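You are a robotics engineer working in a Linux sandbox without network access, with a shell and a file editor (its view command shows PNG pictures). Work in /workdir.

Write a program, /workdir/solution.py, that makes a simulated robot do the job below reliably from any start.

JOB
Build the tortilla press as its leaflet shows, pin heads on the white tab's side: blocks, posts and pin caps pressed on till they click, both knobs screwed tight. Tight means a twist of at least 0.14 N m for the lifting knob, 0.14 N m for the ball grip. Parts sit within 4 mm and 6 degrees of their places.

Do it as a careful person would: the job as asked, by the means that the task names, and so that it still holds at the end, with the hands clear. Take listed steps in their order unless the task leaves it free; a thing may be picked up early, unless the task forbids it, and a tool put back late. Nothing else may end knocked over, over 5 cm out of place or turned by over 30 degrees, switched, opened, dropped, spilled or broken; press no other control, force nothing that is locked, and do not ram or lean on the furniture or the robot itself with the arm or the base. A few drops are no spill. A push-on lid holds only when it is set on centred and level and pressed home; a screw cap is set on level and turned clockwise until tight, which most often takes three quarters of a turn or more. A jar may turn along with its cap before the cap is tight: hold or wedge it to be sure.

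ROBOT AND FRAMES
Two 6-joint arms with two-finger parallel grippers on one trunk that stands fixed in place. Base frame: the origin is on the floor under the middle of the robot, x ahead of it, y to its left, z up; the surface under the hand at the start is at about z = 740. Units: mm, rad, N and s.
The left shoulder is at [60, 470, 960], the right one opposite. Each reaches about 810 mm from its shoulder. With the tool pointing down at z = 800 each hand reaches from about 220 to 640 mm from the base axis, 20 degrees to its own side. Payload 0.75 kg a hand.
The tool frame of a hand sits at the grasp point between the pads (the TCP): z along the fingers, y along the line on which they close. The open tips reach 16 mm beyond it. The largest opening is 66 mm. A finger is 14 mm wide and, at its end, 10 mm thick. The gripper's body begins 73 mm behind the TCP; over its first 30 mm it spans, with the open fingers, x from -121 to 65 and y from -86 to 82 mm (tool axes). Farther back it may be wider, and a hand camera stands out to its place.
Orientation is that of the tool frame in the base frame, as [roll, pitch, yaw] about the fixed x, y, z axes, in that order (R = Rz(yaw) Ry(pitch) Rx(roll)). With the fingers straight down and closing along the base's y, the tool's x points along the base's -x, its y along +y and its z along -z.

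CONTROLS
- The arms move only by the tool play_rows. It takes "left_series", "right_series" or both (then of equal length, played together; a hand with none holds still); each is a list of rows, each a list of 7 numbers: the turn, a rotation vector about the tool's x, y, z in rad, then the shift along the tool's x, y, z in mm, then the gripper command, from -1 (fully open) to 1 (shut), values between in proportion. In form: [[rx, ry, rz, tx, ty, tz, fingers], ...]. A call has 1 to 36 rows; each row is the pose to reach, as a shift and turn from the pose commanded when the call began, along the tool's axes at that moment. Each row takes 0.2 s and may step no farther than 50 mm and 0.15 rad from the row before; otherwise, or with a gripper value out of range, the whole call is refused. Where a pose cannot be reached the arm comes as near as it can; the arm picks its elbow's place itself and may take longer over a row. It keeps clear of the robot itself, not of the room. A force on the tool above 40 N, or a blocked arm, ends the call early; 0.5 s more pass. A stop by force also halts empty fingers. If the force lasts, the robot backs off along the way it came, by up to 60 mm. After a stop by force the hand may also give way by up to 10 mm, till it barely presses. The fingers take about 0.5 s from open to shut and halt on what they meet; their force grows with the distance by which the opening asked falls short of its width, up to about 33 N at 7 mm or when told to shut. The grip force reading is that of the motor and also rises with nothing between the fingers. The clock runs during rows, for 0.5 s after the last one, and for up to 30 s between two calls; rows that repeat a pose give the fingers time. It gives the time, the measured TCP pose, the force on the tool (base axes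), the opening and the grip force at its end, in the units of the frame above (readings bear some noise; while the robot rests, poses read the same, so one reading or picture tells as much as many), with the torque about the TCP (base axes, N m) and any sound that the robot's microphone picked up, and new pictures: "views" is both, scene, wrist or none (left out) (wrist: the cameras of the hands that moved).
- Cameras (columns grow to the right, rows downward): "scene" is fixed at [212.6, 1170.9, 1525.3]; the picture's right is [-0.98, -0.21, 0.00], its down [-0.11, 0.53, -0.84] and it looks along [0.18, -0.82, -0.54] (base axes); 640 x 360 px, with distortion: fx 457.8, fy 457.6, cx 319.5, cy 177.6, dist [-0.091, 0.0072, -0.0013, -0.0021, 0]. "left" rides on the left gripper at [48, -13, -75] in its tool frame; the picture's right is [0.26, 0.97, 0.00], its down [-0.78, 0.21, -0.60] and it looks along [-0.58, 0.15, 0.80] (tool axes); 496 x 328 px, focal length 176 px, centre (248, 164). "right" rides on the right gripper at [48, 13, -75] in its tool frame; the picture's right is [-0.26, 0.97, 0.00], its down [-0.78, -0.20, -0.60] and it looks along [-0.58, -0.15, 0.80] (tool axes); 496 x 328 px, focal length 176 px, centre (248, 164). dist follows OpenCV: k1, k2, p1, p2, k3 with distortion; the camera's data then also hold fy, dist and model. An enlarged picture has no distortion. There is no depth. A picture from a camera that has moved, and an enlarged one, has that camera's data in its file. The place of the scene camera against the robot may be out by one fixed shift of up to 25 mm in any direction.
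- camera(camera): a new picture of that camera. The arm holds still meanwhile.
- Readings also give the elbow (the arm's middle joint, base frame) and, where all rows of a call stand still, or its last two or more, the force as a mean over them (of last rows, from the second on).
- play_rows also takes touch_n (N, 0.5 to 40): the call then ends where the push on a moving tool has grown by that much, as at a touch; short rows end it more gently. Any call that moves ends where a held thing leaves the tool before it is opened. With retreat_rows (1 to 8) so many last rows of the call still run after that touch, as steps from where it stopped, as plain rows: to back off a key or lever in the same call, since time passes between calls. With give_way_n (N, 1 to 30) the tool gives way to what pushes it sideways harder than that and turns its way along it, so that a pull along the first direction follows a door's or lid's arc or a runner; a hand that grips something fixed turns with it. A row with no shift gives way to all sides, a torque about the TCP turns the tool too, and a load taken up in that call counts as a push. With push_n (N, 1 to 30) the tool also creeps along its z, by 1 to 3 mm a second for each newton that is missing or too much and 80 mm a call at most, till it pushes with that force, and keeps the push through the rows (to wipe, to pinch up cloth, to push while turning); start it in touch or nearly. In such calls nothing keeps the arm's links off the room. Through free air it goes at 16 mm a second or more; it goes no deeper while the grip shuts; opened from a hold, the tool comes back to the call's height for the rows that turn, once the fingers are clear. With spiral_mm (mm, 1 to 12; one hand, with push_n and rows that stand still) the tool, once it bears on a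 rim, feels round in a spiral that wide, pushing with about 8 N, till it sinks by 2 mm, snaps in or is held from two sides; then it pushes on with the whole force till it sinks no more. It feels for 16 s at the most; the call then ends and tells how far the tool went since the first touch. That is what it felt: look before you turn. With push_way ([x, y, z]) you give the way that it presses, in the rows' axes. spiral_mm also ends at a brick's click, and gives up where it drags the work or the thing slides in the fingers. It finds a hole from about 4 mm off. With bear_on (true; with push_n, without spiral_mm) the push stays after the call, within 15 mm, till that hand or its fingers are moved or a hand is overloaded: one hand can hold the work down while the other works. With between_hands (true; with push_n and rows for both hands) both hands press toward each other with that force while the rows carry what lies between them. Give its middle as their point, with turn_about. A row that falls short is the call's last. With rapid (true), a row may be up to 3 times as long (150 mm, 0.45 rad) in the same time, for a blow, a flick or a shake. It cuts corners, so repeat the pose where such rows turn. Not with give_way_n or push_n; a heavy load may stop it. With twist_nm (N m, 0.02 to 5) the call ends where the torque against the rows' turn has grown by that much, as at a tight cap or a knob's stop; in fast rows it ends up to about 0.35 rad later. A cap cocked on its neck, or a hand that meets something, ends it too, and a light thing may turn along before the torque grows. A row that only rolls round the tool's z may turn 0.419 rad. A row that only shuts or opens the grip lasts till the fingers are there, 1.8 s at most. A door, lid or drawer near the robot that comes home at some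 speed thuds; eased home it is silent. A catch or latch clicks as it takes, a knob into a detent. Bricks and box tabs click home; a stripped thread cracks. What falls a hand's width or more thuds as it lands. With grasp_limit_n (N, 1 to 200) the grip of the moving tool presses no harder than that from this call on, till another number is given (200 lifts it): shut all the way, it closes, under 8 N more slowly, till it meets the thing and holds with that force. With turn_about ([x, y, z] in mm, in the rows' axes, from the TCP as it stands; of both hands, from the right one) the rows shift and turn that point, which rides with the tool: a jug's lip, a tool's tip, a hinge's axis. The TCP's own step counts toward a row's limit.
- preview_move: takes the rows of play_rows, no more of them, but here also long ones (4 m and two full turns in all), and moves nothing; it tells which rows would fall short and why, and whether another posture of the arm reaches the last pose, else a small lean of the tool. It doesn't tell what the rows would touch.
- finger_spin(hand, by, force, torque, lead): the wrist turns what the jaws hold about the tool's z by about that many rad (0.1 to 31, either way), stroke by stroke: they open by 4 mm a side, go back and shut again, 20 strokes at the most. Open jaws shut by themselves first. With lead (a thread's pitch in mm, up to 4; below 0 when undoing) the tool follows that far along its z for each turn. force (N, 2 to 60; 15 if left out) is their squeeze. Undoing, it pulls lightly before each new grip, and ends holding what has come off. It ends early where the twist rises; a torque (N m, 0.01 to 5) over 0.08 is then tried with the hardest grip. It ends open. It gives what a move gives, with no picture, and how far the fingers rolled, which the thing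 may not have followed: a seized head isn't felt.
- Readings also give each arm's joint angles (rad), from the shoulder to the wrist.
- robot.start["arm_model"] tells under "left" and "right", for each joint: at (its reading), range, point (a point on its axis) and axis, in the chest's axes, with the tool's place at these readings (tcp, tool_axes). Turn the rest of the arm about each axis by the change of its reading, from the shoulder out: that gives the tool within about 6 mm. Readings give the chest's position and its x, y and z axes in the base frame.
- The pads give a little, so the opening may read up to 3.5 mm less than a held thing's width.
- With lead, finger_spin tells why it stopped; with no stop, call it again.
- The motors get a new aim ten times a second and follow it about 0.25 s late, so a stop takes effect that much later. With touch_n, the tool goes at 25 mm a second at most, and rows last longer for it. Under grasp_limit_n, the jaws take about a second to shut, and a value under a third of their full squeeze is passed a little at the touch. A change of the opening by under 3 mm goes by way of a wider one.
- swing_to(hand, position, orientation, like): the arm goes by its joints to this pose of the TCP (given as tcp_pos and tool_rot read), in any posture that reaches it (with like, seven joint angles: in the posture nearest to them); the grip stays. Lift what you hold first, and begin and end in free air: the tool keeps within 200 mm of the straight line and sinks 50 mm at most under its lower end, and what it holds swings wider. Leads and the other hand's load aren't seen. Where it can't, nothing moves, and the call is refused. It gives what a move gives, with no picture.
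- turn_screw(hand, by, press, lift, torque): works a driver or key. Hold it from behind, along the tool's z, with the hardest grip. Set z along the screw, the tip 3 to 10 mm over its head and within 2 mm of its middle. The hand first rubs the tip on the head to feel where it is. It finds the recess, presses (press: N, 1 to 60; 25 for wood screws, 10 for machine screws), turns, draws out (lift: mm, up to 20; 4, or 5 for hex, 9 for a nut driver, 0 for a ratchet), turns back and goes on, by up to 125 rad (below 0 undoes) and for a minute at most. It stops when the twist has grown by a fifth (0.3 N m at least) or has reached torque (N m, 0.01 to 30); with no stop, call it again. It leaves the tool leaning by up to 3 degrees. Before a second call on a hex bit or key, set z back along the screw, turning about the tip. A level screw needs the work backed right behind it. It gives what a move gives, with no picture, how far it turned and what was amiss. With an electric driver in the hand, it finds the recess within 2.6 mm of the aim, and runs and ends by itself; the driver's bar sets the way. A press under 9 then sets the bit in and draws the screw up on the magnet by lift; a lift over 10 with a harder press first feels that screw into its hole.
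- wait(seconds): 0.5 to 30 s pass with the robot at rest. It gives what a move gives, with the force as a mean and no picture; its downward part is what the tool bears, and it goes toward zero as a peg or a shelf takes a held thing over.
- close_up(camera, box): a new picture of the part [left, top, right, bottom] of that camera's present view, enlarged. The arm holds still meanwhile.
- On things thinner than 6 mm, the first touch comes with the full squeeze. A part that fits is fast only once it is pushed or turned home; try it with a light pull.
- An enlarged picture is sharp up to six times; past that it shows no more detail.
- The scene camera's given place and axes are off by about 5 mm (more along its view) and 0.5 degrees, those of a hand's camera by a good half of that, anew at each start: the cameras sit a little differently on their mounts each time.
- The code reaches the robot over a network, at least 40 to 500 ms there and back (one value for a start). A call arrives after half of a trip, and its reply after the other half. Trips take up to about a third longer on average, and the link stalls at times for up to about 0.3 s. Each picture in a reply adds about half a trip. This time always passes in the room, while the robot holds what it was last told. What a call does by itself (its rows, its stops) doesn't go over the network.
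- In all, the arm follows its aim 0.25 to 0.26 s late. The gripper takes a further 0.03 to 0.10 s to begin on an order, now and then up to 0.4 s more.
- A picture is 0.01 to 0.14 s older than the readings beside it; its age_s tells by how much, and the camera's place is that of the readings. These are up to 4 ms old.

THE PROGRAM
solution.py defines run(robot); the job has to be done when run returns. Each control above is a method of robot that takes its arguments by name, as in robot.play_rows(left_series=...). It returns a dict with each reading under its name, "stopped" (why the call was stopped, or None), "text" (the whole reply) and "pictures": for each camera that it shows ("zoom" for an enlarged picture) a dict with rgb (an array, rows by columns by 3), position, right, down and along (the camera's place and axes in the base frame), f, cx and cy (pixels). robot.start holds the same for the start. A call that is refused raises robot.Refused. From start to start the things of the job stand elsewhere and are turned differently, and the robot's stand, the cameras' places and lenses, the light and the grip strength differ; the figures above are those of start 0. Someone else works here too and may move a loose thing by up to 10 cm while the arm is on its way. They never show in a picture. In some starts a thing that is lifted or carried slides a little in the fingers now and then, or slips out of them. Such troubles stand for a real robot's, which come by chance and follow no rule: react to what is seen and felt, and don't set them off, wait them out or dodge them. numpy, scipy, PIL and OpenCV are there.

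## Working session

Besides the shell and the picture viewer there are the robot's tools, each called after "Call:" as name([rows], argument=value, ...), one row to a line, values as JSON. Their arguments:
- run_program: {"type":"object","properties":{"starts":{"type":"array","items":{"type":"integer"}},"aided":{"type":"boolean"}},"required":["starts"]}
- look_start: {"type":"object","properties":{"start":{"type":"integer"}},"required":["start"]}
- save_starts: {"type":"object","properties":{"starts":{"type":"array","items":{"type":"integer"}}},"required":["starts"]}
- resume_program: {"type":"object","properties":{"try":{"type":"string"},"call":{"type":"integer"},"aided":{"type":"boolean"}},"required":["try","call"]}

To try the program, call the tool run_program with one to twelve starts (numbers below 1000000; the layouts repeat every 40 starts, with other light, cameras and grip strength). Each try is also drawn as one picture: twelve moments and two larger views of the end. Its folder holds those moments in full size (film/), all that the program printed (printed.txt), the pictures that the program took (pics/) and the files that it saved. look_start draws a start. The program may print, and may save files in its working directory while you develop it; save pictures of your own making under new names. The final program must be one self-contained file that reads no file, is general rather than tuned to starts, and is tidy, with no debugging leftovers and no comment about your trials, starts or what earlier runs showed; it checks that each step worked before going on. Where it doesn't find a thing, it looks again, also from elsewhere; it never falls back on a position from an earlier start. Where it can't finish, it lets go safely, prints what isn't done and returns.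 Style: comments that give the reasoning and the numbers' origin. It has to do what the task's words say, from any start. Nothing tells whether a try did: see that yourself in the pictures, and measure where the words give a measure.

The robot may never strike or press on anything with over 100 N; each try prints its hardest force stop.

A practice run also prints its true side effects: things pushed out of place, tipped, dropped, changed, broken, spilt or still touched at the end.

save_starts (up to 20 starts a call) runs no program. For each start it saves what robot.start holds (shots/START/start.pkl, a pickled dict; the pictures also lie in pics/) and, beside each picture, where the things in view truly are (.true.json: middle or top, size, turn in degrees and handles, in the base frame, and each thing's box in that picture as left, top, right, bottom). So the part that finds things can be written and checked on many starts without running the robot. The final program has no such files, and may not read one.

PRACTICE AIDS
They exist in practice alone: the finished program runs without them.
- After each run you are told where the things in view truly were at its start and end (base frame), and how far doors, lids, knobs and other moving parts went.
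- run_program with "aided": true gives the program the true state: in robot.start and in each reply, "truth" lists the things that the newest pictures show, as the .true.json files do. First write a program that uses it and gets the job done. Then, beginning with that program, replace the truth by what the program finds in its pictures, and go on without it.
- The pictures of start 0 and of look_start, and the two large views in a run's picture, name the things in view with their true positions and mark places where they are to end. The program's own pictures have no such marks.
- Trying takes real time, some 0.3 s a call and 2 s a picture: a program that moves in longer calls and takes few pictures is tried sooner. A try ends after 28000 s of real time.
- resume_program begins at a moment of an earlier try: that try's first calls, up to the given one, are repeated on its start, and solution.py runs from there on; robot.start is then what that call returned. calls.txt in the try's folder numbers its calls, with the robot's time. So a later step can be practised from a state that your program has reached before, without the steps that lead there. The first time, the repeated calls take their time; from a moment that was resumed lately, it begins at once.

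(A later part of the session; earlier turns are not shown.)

Call:
run_program(starts=[4,8,13,0,2,3,5,11], aided=true)

```text
start 4: the program ran to its end; ended at 2201 s after 1242 calls; force stops 0; side effects: none; picture: runs/034_start4/film.png
truly, at the start (base frame, mm): press base middle [428.0, 129.0, 756.0], turned 93.0 degrees; pressing disc middle [561.0, 402.0, 751.0], turned 178.0 degrees; top plate middle [363.0, 374.0, 759.0], turned -80.0 degrees; press lever middle [573.0, 167.0, 756.0], turned -89.0 degrees; long pin middle [501.0, -53.0, 758.0], turned 84.0 degrees; short pin middle [487.0, -85.0, 758.0], turned 84.0 degrees; hinge block middle [371.0, -109.0, 753.0], turned -17.0 degrees; hinge block middle [300.0, -56.0, 753.0], turned -57.0 degrees; lever post middle [619.0, -29.0, 773.0], turned -113.0 degrees; lever post middle [601.0, -198.0, 773.0], turned 90.0 degrees; pin cap middle [490.0, -119.0, 757.0], turned 84.0 degrees; pin cap middle [486.0, -153.0, 757.0], turned 84.0 degrees; lifting knob middle [292.0, 2.0, 750.0], turned 50.0 degrees; ball grip middle [361.0, -193.0, 759.0], turned 118.0 degrees; pin rest middle [492.0, -102.0, 748.0], turned -96.0 degrees
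truly, at the end (base frame, mm): press base middle [360.0, 32.0, 756.0], turned 93.0 degrees; pressing disc middle [378.0, 33.0, 770.0], turned 92.0 degrees; top plate middle [361.0, 18.0, 783.0], turned 92.0 degrees; press lever middle [360.0, 23.0, 818.0], turned 92.0 degrees; long pin middle [365.0, -59.0, 772.0], turned -87.0 degrees; short pin middle [357.0, 125.0, 811.0], turned -88.0 degrees; hinge block middle [394.0, -59.0, 775.0], turned -87.0 degrees; hinge block middle [334.0, -61.0, 775.0], turned -87.0 degrees; lever post middle [336.0, 123.0, 795.0], turned -88.0 degrees; lever post middle [374.0, 125.0, 795.0], turned -87.0 degrees; pin cap middle [317.0, -61.0, 772.0], turned -87.0 degrees; pin cap middle [321.0, 123.0, 811.0], turned -88.0 degrees; lifting knob middle [411.0, 76.0, 792.0], turned 118.0 degrees; ball grip middle [363.0, -74.0, 842.0], turned 22.0 degrees; sieve disc middle [350.0, 585.0, 751.0], turned 90.0 degrees; mill paddle middle [485.0, 580.0, 786.0], turned 120.0 degrees
push the long pin in: the press has slipped from between the hands
push the long pin in: the base is not where it was
press cap 1 on: the base is not where it was
press cap 1 on: no hand can push the long pin
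press cap 1 on: no hand can push the long pin
press cap 2 on: the arm was stopped: stopped in row 7 (right hand): the arm was blocked; the commanded pose is now the measured one
press cap 2 on: no hand can push the short pin
The tortilla press is built.
calls 1242 clock 2201.3 real 2516 cpu 157

start 8: the program ran to its end; ended at 1741 s after 1145 calls; force stops 0; side effects: none; picture: runs/034_start8/film.png
truly, at the start (base frame, mm): press base middle [357.0, 122.0, 756.0], turned 90.0 degrees; pressing disc middle [536.0, 365.0, 751.0], turned 7.0 degrees; top plate middle [355.0, 385.0, 759.0], turned -84.0 degrees; press lever middle [571.0, 105.0, 756.0], turned -96.0 degrees; long pin middle [549.0, -49.0, 758.0], turned 96.0 degrees; short pin middle [542.0, -84.0, 758.0], turned 96.0 degrees; hinge block middle [319.0, -148.0, 753.0], turned 45.0 degrees; hinge block middle [427.0, -186.0, 753.0], turned -180.0 degrees; lever post middle [482.0, 51.0, 773.0], turned -104.0 degrees; lever post middle [434.0, -97.0, 773.0], turned -90.0 degrees; pin cap middle [552.0, -116.0, 757.0], turned 96.0 degrees; pin cap middle [556.0, -150.0, 757.0], turned 96.0 degrees; lifting knob middle [380.0, -80.0, 750.0], turned 34.0 degrees; ball grip middle [649.0, -183.0, 759.0], turned 100.0 degrees; pin rest middle [551.0, -99.0, 748.0], turned -84.0 degrees; tortilla press leaflet middle [781.0, 82.0, 873.0], turned -90.0 degrees
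truly, at the end (base frame, mm): press base middle [377.0, 64.0, 756.0], turned 108.0 degrees; pressing disc middle [395.0, 70.0, 770.0], turned 108.0 degrees; top plate middle [381.0, 50.0, 783.0], turned 109.0 degrees; press lever middle [380.0, 56.0, 818.0], turned 109.0 degrees; long pin middle [407.0, -22.0, 772.0], turned -72.0 degrees; short pin middle [350.0, 153.0, 811.0], turned -72.0 degrees; hinge block middle [378.0, -33.0, 775.0], turned -73.0 degrees; hinge block middle [435.0, -14.0, 775.0], turned 106.0 degrees; lever post middle [331.0, 145.0, 795.0], turned -72.0 degrees; lever post middle [367.0, 157.0, 795.0], turned -72.0 degrees; pin cap middle [362.0, -37.0, 772.0], turned -72.0 degrees; pin cap middle [315.0, 141.0, 811.0], turned -72.0 degrees; lifting knob middle [412.0, 120.0, 792.0], turned -100.0 degrees; ball grip middle [412.0, -37.0, 842.0], turned -119.0 degrees; sieve disc middle [350.0, 585.0, 751.0], turned 90.0 degrees; mill paddle middle [485.0, 580.0, 786.0], turned 120.0 degrees
press cap 1 on: the arm was stopped: stopped in row 6 (left hand): the arm was blocked (hand on something outside); the commanded pose is now the measured one
The tortilla press is built.
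calls 1145 clock 1741.3 real 2123 cpu 119

start 13: the program ran to its end; ended at 1899 s after 1274 calls; force stops 0; side effects: none; picture: runs/034_start13/film.png
truly, at the start (base frame, mm): press base middle [379.0, 157.0, 756.0], turned -101.0 degrees; pressing disc middle [587.0, 465.0, 751.0], turned 99.0 degrees; top plate middle [365.0, 422.0, 759.0], turned -86.0 degrees; press lever middle [616.0, 63.0, 756.0], turned -94.0 degrees; long pin middle [529.0, -10.0, 758.0], turned 90.0 degrees; short pin middle [518.0, -44.0, 758.0], turned 90.0 degrees; hinge block middle [411.0, -91.0, 753.0], turned 113.0 degrees; hinge block middle [550.0, 106.0, 753.0], turned 84.0 degrees; lever post middle [514.0, 157.0, 773.0], turned -171.0 degrees; lever post middle [312.0, -109.0, 773.0], turned 165.0 degrees; pin cap middle [525.0, -77.0, 757.0], turned 90.0 degrees; pin cap middle [525.0, -111.0, 757.0], turned 90.0 degrees; lifting knob middle [335.0, -166.0, 750.0], turned 28.0 degrees; ball grip middle [537.0, -161.0, 759.0], turned 92.0 degrees; pin rest middle [525.0, -60.0, 748.0], turned -90.0 degrees
truly, at the end (base frame, mm): press base middle [395.0, 106.0, 756.0], turned -59.0 degrees; pressing disc middle [380.0, 98.0, 770.0], turned -58.0 degrees; top plate middle [387.0, 120.0, 783.0], turned -59.0 degrees; press lever middle [389.0, 116.0, 818.0], turned -59.0 degrees; long pin middle [346.0, 185.0, 772.0], turned 121.0 degrees; short pin middle [440.0, 26.0, 811.0], turned 120.0 degrees; hinge block middle [322.0, 170.0, 775.0], turned -59.0 degrees; hinge block middle [374.0, 200.0, 775.0], turned 121.0 degrees; lever post middle [458.0, 36.0, 795.0], turned 120.0 degrees; lever post middle [425.0, 17.0, 795.0],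 turned -60.0 degrees; pin cap middle [387.0, 209.0, 772.0], turned 121.0 degrees; lifting knob middle [371.0, 45.0, 792.0], turned -19.0 degrees; ball grip middle [339.0, 199.0, 842.0], turned 138.0 degrees; sieve disc middle [350.0, 635.0, 751.0], turned 90.0 degrees; mill paddle middle [485.0, 630.0, 786.0], turned 120.0 degrees; mill crank middle [585.0, 659.0, 760.0], turned -90.0 degrees
push the long pin in: the long pin has slid in the fingers
push the long pin in: the long pin has slid in the fingers
lay the lever between the posts: the lever slipped out of the fingers
lay the lever between the posts: the arm was stopped: stopped in row 1 (left hand): the held thing left the tool; the commanded pose is now the measured one
lay the lever between the posts: the lever has slid in the fingers
The tortilla press is built.
calls 1274 clock 1899.0 real 2370 cpu 133

start 0: the program ran to its end; ended at 1798 s after 1005 calls; force stops 0; side effects: none; picture: runs/034_start0/film.png
truly, at the start (base frame, mm): press base middle [390.0, 134.0, 756.0], turned -94.0 degrees; pressing disc middle [525.0, 363.0, 751.0], turned -85.0 degrees; top plate middle [347.0, 360.0, 759.0], turned 88.0 degrees; press lever middle [555.0, 131.0, 756.0], turned -101.0 degrees; long pin middle [533.0, -49.0, 758.0], turned 90.0 degrees; short pin middle [522.0, -83.0, 758.0], turned 90.0 degrees; hinge block middle [651.0, -144.0, 753.0], turned -23.0 degrees; hinge block middle [449.0, -32.0, 753.0], turned 87.0 degrees; lever post middle [401.0, -62.0, 773.0], turned -91.0 degrees; lever post middle [306.0, -100.0, 773.0], turned 25.0 degrees; pin cap middle [529.0, -116.0, 757.0], turned 90.0 degrees; pin cap middle [529.0, -150.0, 757.0], turned 90.0 degrees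; lifting knob middle [358.0, -156.0, 750.0], turned 95.0 degrees; ball grip middle [429.0, -183.0, 759.0], turned 23.0 degrees; pin rest middle [529.0, -99.0, 748.0], turned -90.0 degrees
truly, at the end (base frame, mm): press base middle [397.0, 110.0, 756.0], turned -43.0 degrees; pressing disc middle [387.0, 98.0, 770.0], turned -44.0 degrees; top plate middle [385.0, 121.0, 783.0], turned -43.0 degrees; press lever middle [389.0, 117.0, 818.0], turned -43.0 degrees; long pin middle [329.0, 172.0, 772.0], turned 137.0 degrees; short pin middle [463.0, 46.0, 811.0], turned 136.0 degrees; hinge block middle [309.0, 151.0, 775.0], turned 137.0 degrees; hinge block middle [350.0, 195.0, 775.0], turned -43.0 degrees; lever post middle [477.0, 61.0, 795.0], turned -43.0 degrees; lever post middle [451.0, 33.0, 795.0], turned -44.0 degrees; pin cap middle [488.0, 73.0, 811.0], turned 136.0 degrees; pin cap middle [361.0, 207.0, 772.0], turned 137.0 degrees; lifting knob middle [390.0, 45.0, 792.0], turned 112.0 degrees; ball grip middle [319.0, 184.0, 842.0], turned 134.0 degrees; sieve disc middle [350.0, 585.0, 751.0], turned 90.0 degrees; mill paddle middle [485.0, 580.0, 786.0], turned 120.0 degrees
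lay the plate on: the plate is not where it was
The tortilla press is built.
calls 1005 clock 1798.3 real 2121 cpu 112

start 2: the program ran to its end; ended at 2077 s after 994 calls; force stops 0; side effects: none; picture: runs/034_start2/film.png
truly, at the start (base frame, mm): press base middle [405.0, 98.0, 756.0], turned -91.0 degrees; pressing disc middle [548.0, 320.0, 751.0], turned 11.0 degrees; top plate middle [356.0, 393.0, 759.0], turned -83.0 degrees; press lever middle [636.0, -66.0, 756.0], turned 90.0 degrees; long pin middle [529.0, -60.0, 758.0], turned 90.0 degrees; short pin middle [518.0, -94.0, 758.0], turned 90.0 degrees; hinge block middle [283.0, 18.0, 753.0], turned 103.0 degrees; hinge block middle [404.0, -83.0, 753.0], turned 118.0 degrees; lever post middle [371.0, -185.0, 773.0], turned -57.0 degrees; lever post middle [523.0, 32.0, 773.0], turned -58.0 degrees; pin cap middle [525.0, -127.0, 757.0], turned 90.0 degrees; pin cap middle [525.0, -161.0, 757.0], turned 90.0 degrees; lifting knob middle [343.0, -65.0, 750.0], turned 166.0 degrees; ball grip middle [436.0, -188.0, 759.0], turned -103.0 degrees; pin rest middle [525.0, -110.0, 748.0], turned -90.0 degrees
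truly, at the end (base frame, mm): press base middle [415.0, 115.0, 756.0], turned -40.0 degrees; pressing disc middle [406.0, 102.0, 770.0], turned -41.0 degrees; top plate middle [404.0, 124.0, 783.0], turned -41.0 degrees; press lever middle [407.0, 120.0, 818.0], turned -40.0 degrees; long pin middle [344.0, 173.0, 772.0], turned 139.0 degrees; short pin middle [484.0, 54.0, 811.0], turned 139.0 degrees; hinge block middle [364.0, 197.0, 775.0], turned 140.0 degrees; hinge block middle [325.0, 151.0, 775.0], turned -40.0 degrees; lever post middle [473.0, 41.0, 795.0], turned 141.0 degrees; lever post middle [498.0, 70.0, 795.0], turned -40.0 degrees; pin cap middle [508.0, 81.0, 811.0], turned 139.0 degrees; pin cap middle [375.0, 209.0, 772.0], turned 139.0 degrees; lifting knob middle [412.0, 48.0, 792.0], turned -151.0 degrees; ball grip middle [332.0, 183.0, 842.0], turned 168.0 degrees; sieve disc middle [350.0, 585.0, 751.0], turned 90.0 degrees; mill paddle middle [485.0, 580.0, 786.0], turned 120.0 degrees
lay the lever between the posts: the lever has slid in the fingers
The tortilla press is built.
calls 994 clock 2077.1 real 2284 cpu 113

start 3: the program ran to its end; ended at 1932 s after 1163 calls; force stops 0; side effects: none; picture: runs/034_start3/film.png
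truly, at the start (base frame, mm): press base middle [406.0, 100.0, 756.0], turned -91.0 degrees; pressing disc middle [599.0, 410.0, 751.0], turned -109.0 degrees; top plate middle [360.0, 367.0, 759.0], turned -80.0 degrees; press lever middle [547.0, 164.0, 756.0], turned -87.0 degrees; long pin middle [534.0, -61.0, 758.0], turned 98.0 degrees; short pin middle [528.0, -97.0, 758.0], turned 98.0 degrees; hinge block middle [363.0, -193.0, 753.0], turned 71.0 degrees; hinge block middle [419.0, -209.0, 753.0], turned -41.0 degrees; lever post middle [642.0, -175.0, 773.0], turned 6.0 degrees; lever post middle [295.0, -44.0, 773.0], turned 59.0 degrees; pin cap middle [539.0, -129.0, 757.0], turned 98.0 degrees; pin cap middle [544.0, -162.0, 757.0], turned 98.0 degrees; lifting knob middle [300.0, -112.0, 750.0], turned -52.0 degrees; ball grip middle [380.0, -95.0, 759.0], turned 43.0 degrees; pin rest middle [537.0, -112.0, 748.0], turned -82.0 degrees
truly, at the end (base frame, mm): press base middle [425.0, 139.0, 756.0], turned -32.0 degrees; pressing disc middle [418.0, 126.0, 770.0], turned -33.0 degrees; top plate middle [413.0, 146.0, 783.0], turned -32.0 degrees; press lever middle [417.0, 144.0, 818.0], turned -32.0 degrees; long pin middle [347.0, 187.0, 772.0], turned 148.0 degrees; short pin middle [503.0, 89.0, 811.0], turned 148.0 degrees; hinge block middle [363.0, 214.0, 775.0], turned -32.0 degrees; hinge block middle [331.0, 163.0, 775.0], turned 148.0 degrees; lever post middle [493.0, 75.0, 795.0], turned 148.0 degrees; lever post middle [513.0, 107.0, 795.0], turned 149.0 degrees; pin cap middle [523.0, 120.0, 811.0], turned 148.0 degrees; pin cap middle [372.0, 227.0, 772.0], turned 148.0 degrees; lifting knob middle [432.0, 72.0, 792.0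], turned -88.0 degrees; ball grip middle [335.0, 196.0, 842.0], turned -175.0 degrees; sieve disc middle [350.0, 585.0, 751.0], turned 90.0 degrees; mill paddle middle [485.0, 580.0, 786.0], turned 120.0 degrees
press block 2 on: the block is not where it was
press cap 2 on: something is in the hand's way
The tortilla press is built.
calls 1163 clock 1931.8 real 2284 cpu 133

start 5: the program ran to its end; ended at 1521 s after 914 calls; force stops 0; side effects: none; picture: runs/034_start5/film.png
truly, at the start (base frame, mm): press base middle [395.0, 115.0, 756.0], turned -90.0 degrees; pressing disc middle [547.0, 371.0, 751.0], turned -89.0 degrees; top plate middle [366.0, 378.0, 759.0], turned -82.0 degrees; press lever middle [570.0, 146.0, 756.0], turned 63.0 degrees; long pin middle [553.0, -79.0, 758.0], turned 103.0 degrees; short pin middle [551.0, -115.0, 758.0], turned 103.0 degrees; hinge block middle [295.0, -54.0, 753.0], turned -64.0 degrees; hinge block middle [307.0, -125.0, 753.0], turned -58.0 degrees; lever post middle [608.0, 9.0, 773.0], turned 29.0 degrees; lever post middle [283.0, 46.0, 773.0], turned -73.0 degrees; pin cap middle [565.0, -146.0, 757.0], turned 103.0 degrees; pin cap middle [573.0, -179.0, 757.0], turned 103.0 degrees; lifting knob middle [356.0, -51.0, 750.0], turned 37.0 degrees; ball grip middle [372.0, -186.0, 759.0], turned 115.0 degrees; pin rest middle [561.0, -129.0, 748.0], turned -77.0 degrees
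truly, at the end (base frame, mm): press base middle [422.0, 110.0, 756.0], turned -40.0 degrees; pressing disc middle [413.0, 98.0, 770.0], turned -40.0 degrees; top plate middle [409.0, 119.0, 783.0], turned -41.0 degrees; press lever middle [414.0, 115.0, 818.0], turned -40.0 degrees; long pin middle [351.0, 168.0, 772.0], turned 140.0 degrees; short pin middle [492.0, 49.0, 811.0], turned 140.0 degrees; hinge block middle [371.0, 192.0, 775.0], turned 140.0 degrees; hinge block middle [332.0, 146.0, 775.0], turned 140.0 degrees; lever post middle [480.0, 36.0, 795.0], turned 140.0 degrees; lever post middle [504.0, 65.0, 795.0], turned 140.0 degrees; pin cap middle [515.0, 77.0, 811.0], turned 140.0 degrees; pin cap middle [381.0, 204.0, 772.0], turned 140.0 degrees; lifting knob middle [418.0, 43.0, 792.0], turned -129.0 degrees; ball grip middle [340.0, 178.0, 842.0], turned 158.0 degrees; sieve disc middle [350.0, 585.0, 751.0], turned 90.0 degrees; mill paddle middle [485.0, 580.0, 786.0], turned 120.0 degrees
The tortilla press is built.
calls 914 clock 1520.5 real 1812 cpu 107

start 11: the program ran to its end; ended at 1609 s after 922 calls; force stops 0; side effects: none; picture: runs/034_start11/film.png
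truly, at the start (base frame, mm): press base middle [354.0, 96.0, 756.0], turned -94.0 degrees; pressing disc middle [586.0, 365.0, 751.0], turned -91.0 degrees; top plate middle [360.0, 346.0, 759.0], turned -76.0 degrees; press lever middle [493.0, 113.0, 756.0], turned -95.0 degrees; long pin middle [583.0, -45.0, 758.0], turned 94.0 degrees; short pin middle [574.0, -79.0, 758.0], turned 94.0 degrees; hinge block middle [446.0, -66.0, 753.0], turned 0.0 degrees; hinge block middle [548.0, 62.0, 753.0], turned 45.0 degrees; lever post middle [480.0, -118.0, 773.0], turned 5.0 degrees; lever post middle [615.0, -204.0, 773.0], turned 49.0 degrees; pin cap middle [583.0, -112.0, 757.0], turned 94.0 degrees; pin cap middle [586.0, -146.0, 757.0], turned 94.0 degrees; lifting knob middle [555.0, -206.0, 750.0], turned 120.0 degrees; ball grip middle [383.0, -74.0, 759.0], turned 35.0 degrees; pin rest middle [582.0, -95.0, 748.0], turned -86.0 degrees
truly, at the end (base frame, mm): press base middle [404.0, 96.0, 756.0], turned -56.0 degrees; pressing disc middle [390.0, 86.0, 770.0], turned -57.0 degrees; top plate middle [396.0, 110.0, 783.0], turned -56.0 degrees; press lever middle [398.0, 103.0, 818.0], turned -56.0 degrees; long pin middle [352.0, 172.0, 772.0], turned 124.0 degrees; short pin middle [455.0, 18.0, 811.0], turned 124.0 degrees; hinge block middle [378.0, 189.0, 775.0], turned -55.0 degrees; hinge block middle [328.0, 155.0, 775.0], turned -55.0 degrees; lever post middle [472.0, 30.0, 795.0], turned -55.0 degrees; lever post middle [440.0, 9.0, 795.0], turned 124.0 degrees; pin cap middle [485.0, 39.0, 811.0], turned 124.0 degrees; pin cap middle [391.0, 198.0, 772.0], turned 124.0 degrees; lifting knob middle [384.0, 34.0, 792.0], turned 77.0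 degrees; ball grip middle [343.0, 184.0, 842.0], turned 21.0 degrees; sieve disc middle [350.0, 585.0, 751.0], turned 90.0 degrees; mill paddle middle [485.0, 580.0, 786.0], turned 120.0 degrees
The tortilla press is built.
calls 922 clock 1608.3 real 1851 cpu 106
```

View /workdir/runs/034_start13/film.png

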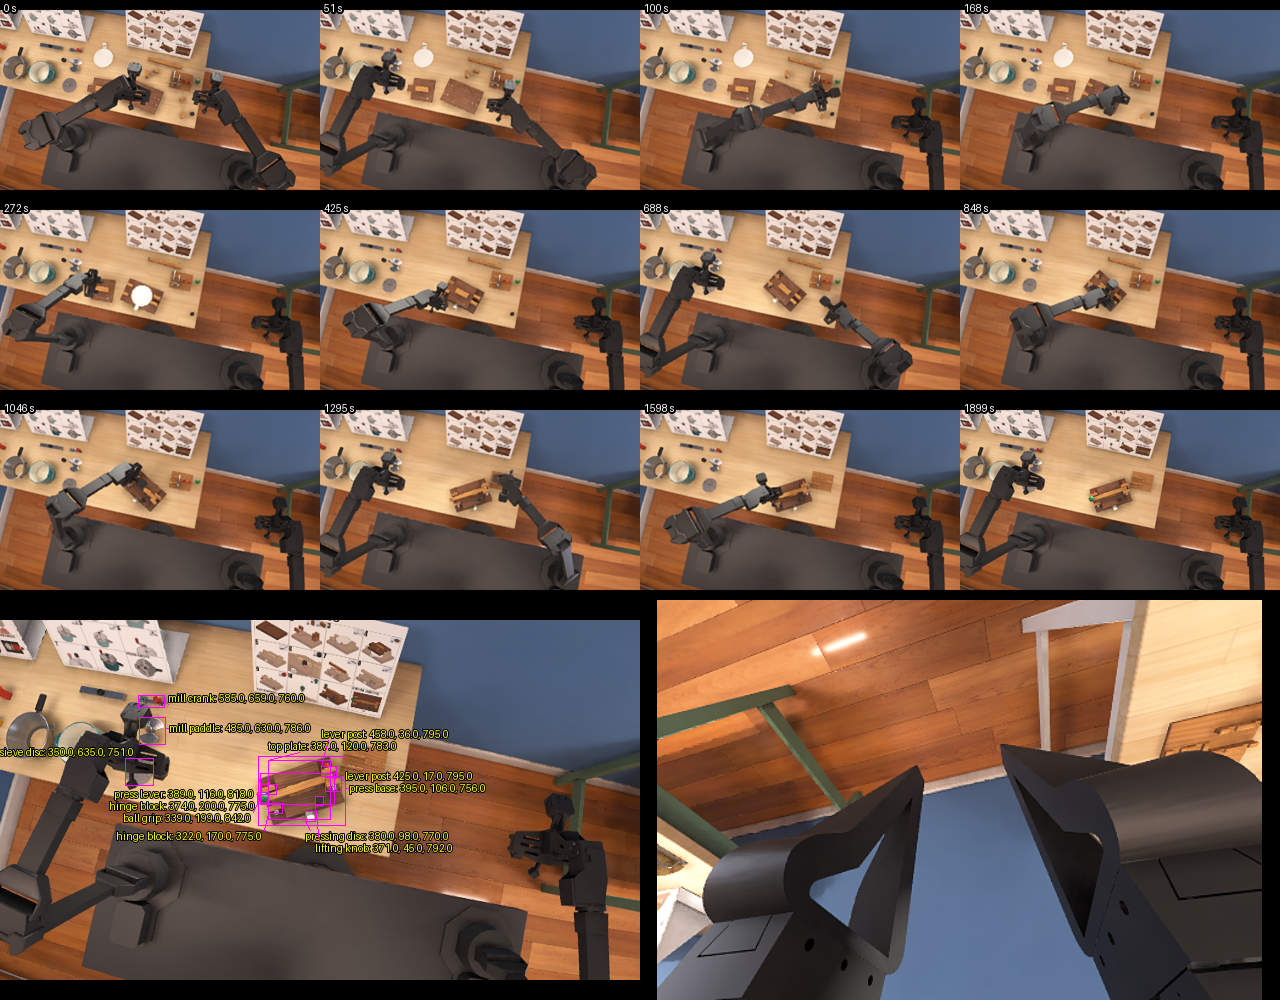

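```bash
cd /workdir; ls runs/034_start13 runs/034_start13/film; for s in 4 8 13 0 2 3 5 11; do echo "== $s"; grep 'TROUBLE\|heard: pop\|, pop\|SLIDE\|pinch\|step cap' runs/034_start$s/trace.txt | sed -E 's/ +/ /g; s/\[\(.left.*//' | cut -c1-200; done
```

```text
runs/034_start13:
calls.txt
film
film.png
fits.pkl
moves.pkl
ov
pics
printed.txt
solution.py
trace.txt

runs/034_start13/film:
00_0s.png
01_51s.png
02_100s.png
03_168s.png
04_272s.png
05_425s.png
06_688s.png
07_848s.png
08_1046s.png
09_1295s.png
10_1598s.png
11_1899s.png
== 4
 257 385.5 SLIDE to [372.4 205. ] 93.2 via [402.4 165. ] 
 272 429.2 > play_rows {} heard: pop, pop
 273 431.8 #### TROUBLE Trouble('the press has slipped from between the hands') slide:377 < slide_press:428 < pin:291
 389 625.8 > play_rows {} heard: pop
 709 1211.1 #### step cap
 709 1211.1 SLIDE to [358. 18.1] 91.6 via [358. 178.1] 
 734 1284.8 #### TROUBLE Trouble('the base is not where it was') see_work:221 < review:114 < slide_press:429 < cap:442
 764 1325.8 #### step cap
 777 1352.4 SLIDE to [358.3 26.3] 93.1 via [353.3 26.3] 
 801 1408.7 #### step cap
 835 1476.3 #### TROUBLE Trouble('no hand can push the long pin') prod:191 < cap:451
 852 1499.2 #### step cap
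 868 1528.0 #### TROUBLE Trouble('no hand can push the long pin') prod:191 < cap:451
 885 1550.9 #### step cap
 911 1598.6 pinch Fitting left function 4
 918 1613.9 #### step cap
 947 1667.3 pinch Fitting left function 5
 950 1674.8 > play_rows {} heard: pop
 956 1687.6 #### TROUBLE Trouble('the arm was stopped: stopped in row 7 (right hand): the arm was blocked; the commanded pose is now the measured one') play:372 < pinch:479 < cap:456
 992 1742.8 #### step cap
1008 1777.1 #### TROUBLE Trouble('no hand can push the short pin') prod:191 < cap:451
1024 1801.7 #### step cap
1051 1850.7 pinch Fitting left function 5
== 8
 311 426.7 > play_rows {} heard: pop
 642 941.4 #### step cap
 642 941.4 SLIDE to [375.9 60. ] 109.3 via [365.9 90. ] 
 667 1005.8 #### step cap
 729 1096.7 pinch Fitting left function 4
 735 1108.5 > play_rows {} heard: pop | stops so far: 1 | stopped in row 6 (left hand): the arm was blocked (hand on something outside); the commanded pose is now the measured one
 737 1112.2 #### TROUBLE Trouble('the arm was stopped: stopped in row 6 (left hand): the arm was blocked (hand on something outside); the commanded pose is now the measured one') play:372 < pinch:479 
 829 1238.3 #### step cap
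 860 1292.2 pinch Fitting left function 4
 867 1305.4 #### step cap
 914 1375.8 pinch Fitting left function 5
== 13
 355 456.5 #### TROUBLE Trouble('the long pin has slid in the fingers') check_load:150 < look_at:225 < enter:277 < thread:308 < pin:295
 471 591.7 #### TROUBLE Trouble('the long pin has slid in the fingers') check_load:150 < look_at:225 < enter:277 < thread:308 < pin:295
 681 940.5 #### TROUBLE Trouble('the lever slipped out of the fingers') play:370 < play:222 < glide:283 < rise:58 < pick:115 < fetch:166 < bring:206 < lever:265
 703 966.7 #### TROUBLE Trouble('the lever has slid in the fingers') check_load:150 < pick:116 < fetch:166 < bring:206 < lever:265
 851 1167.4 #### step cap
 851 1167.4 SLIDE to [394.5 109.2] -59.6 via [394.5 149.2] 
 895 1264.5 #### step cap
 961 1382.0 pinch Fitting right function 4
 967 1394.5 #### step cap
1030 1496.5 pinch Fitting right function 5
1090 1599.5 > play_rows {'grasp_limit_n': 8.0} heard: pop, pop
== 0
 204 313.4 #### TROUBLE Trouble('the plate is not where it was') spot:67 < come_down:81 < straddle:93 < grasp:98 < pick:113 < fetch:166 < bring:206 < plate:253
 588 1003.0 #### step cap
 588 1003.0 SLIDE to [403.1 113.1] -43.6 via [398.1 123.1] 
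 630 1099.4 #### step cap
 687 1210.4 pinch Fitting right function 4
 693 1224.8 #### step cap
 768 1361.8 pinch Fitting right function 5
 831 1475.4 > play_rows {'grasp_limit_n': 8.0} heard: pop
== 2
 480 957.0 #### TROUBLE Trouble('the lever has slid in the fingers') check_load:150 < pick:116 < fetch:166 < bring:206 < lever:265
 576 1143.4 #### step cap
 576 1143.4 SLIDE to [415.1 111.2] -41.0 via [410.1 101.2] 
 619 1255.7 #### step cap
 679 1390.7 pinch Fitting right function 4
 680 1395.0 > play_rows {} heard: pop
 681 1397.4 > play_rows {} heard: snap, snap, pop
 717 1465.8 #### step cap
 776 1602.8 pinch Fitting right function 5
== 3
 116 140.8 #### TROUBLE Trouble('the block is not where it was') spot:67 < come_down:81 < straddle:93 < grasp:98 < pick:113 < fetch:166 < bring:206 < upright:215
 322 453.6 SLIDE to [358.6 201.8] -90.9 via [378.6 151.8] 
 676 1070.5 #### step cap
 676 1070.5 SLIDE to [420.8 144.3] -31.8 via [390.8 174.3] 
 719 1166.1 #### step cap
 791 1299.9 pinch Fitting right function 4
 792 1302.7 > play_rows {} heard: pop, snap
 793 1304.8 > play_rows {} heard: pop
 833 1365.3 #### step cap
 870 1450.9 #### TROUBLE Trouble("something is in the hand's way") close_in:265 < line_up:231 < cap:450
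 884 1466.6 #### step cap
 920 1519.5 pinch Fitting right function 5
== 5
 541 835.8 #### step cap
 541 835.8 SLIDE to [427.1 111.6] -40.7 via [412.1 111.6] 
 582 922.9 #### step cap
 631 1015.9 pinch Fitting right function 4
 638 1030.5 #### step cap
 693 1133.5 pinch Fitting right function 5
== 11
 541 874.0 #### step cap
 559 928.4 SLIDE to [398.8 97.7] -54.0 via [373.8 97.7] 
 585 983.5 #### step cap
 636 1088.6 pinch Fitting right function 4
 639 1096.0 > play_rows {} heard: pop
 674 1148.5 #### step cap
 721 1239.8 pinch Fitting right function 5
```

```bash
cd /workdir; ls; wc -l src/*.py; cat solution.py; cat dev/load.py; ls runs | tail -20
```

```text
dev
keep_011_1
keep_011_2
keep_012_2
layouts.py
mont.py
pics
runs
shots
solution.py
src
start0
tr.sh
v
   213 src/a_geom.py
   176 src/b_parts.py
   284 src/c_vision.py
   109 src/d_belief.py
   372 src/e_arm.py
   216 src/f_world.py
   477 src/g_plan.py
   431 src/h_skills.py
   262 src/i_find.py
   509 src/k_job.py
  3049 total
import sys; sys.path.insert(0,'/workdir/dev')
from harness import *
import prog
def run(robot):
    trace_all()
    try: prog.run(Proxy(robot))
    except BaseException: log(traceback.format_exc()); raise
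    finally: finish()
"""Loads the source sections into one namespace, as the built program has them."""
import glob,os
def source(upto='z'):
    return '\n\n'.join(open(f).read() for f in sorted(glob.glob('/workdir/src/*.py')) if os.path.basename(f)[0]<=upto)
def load(ns,upto='z'):
    for f in sorted(glob.glob('/workdir/src/*.py')):
        if os.path.basename(f)[0]<=upto: exec(compile(open(f).read(),f,'exec'),ns)
032_start4
032_start6
032_start7
032_start9
033_start1
033_start12
033_start13
033_start17
033_start19
033_start4
033_start7
033_start8
034_start0
034_start11
034_start13
034_start2
034_start3
034_start4
034_start5
034_start8
```

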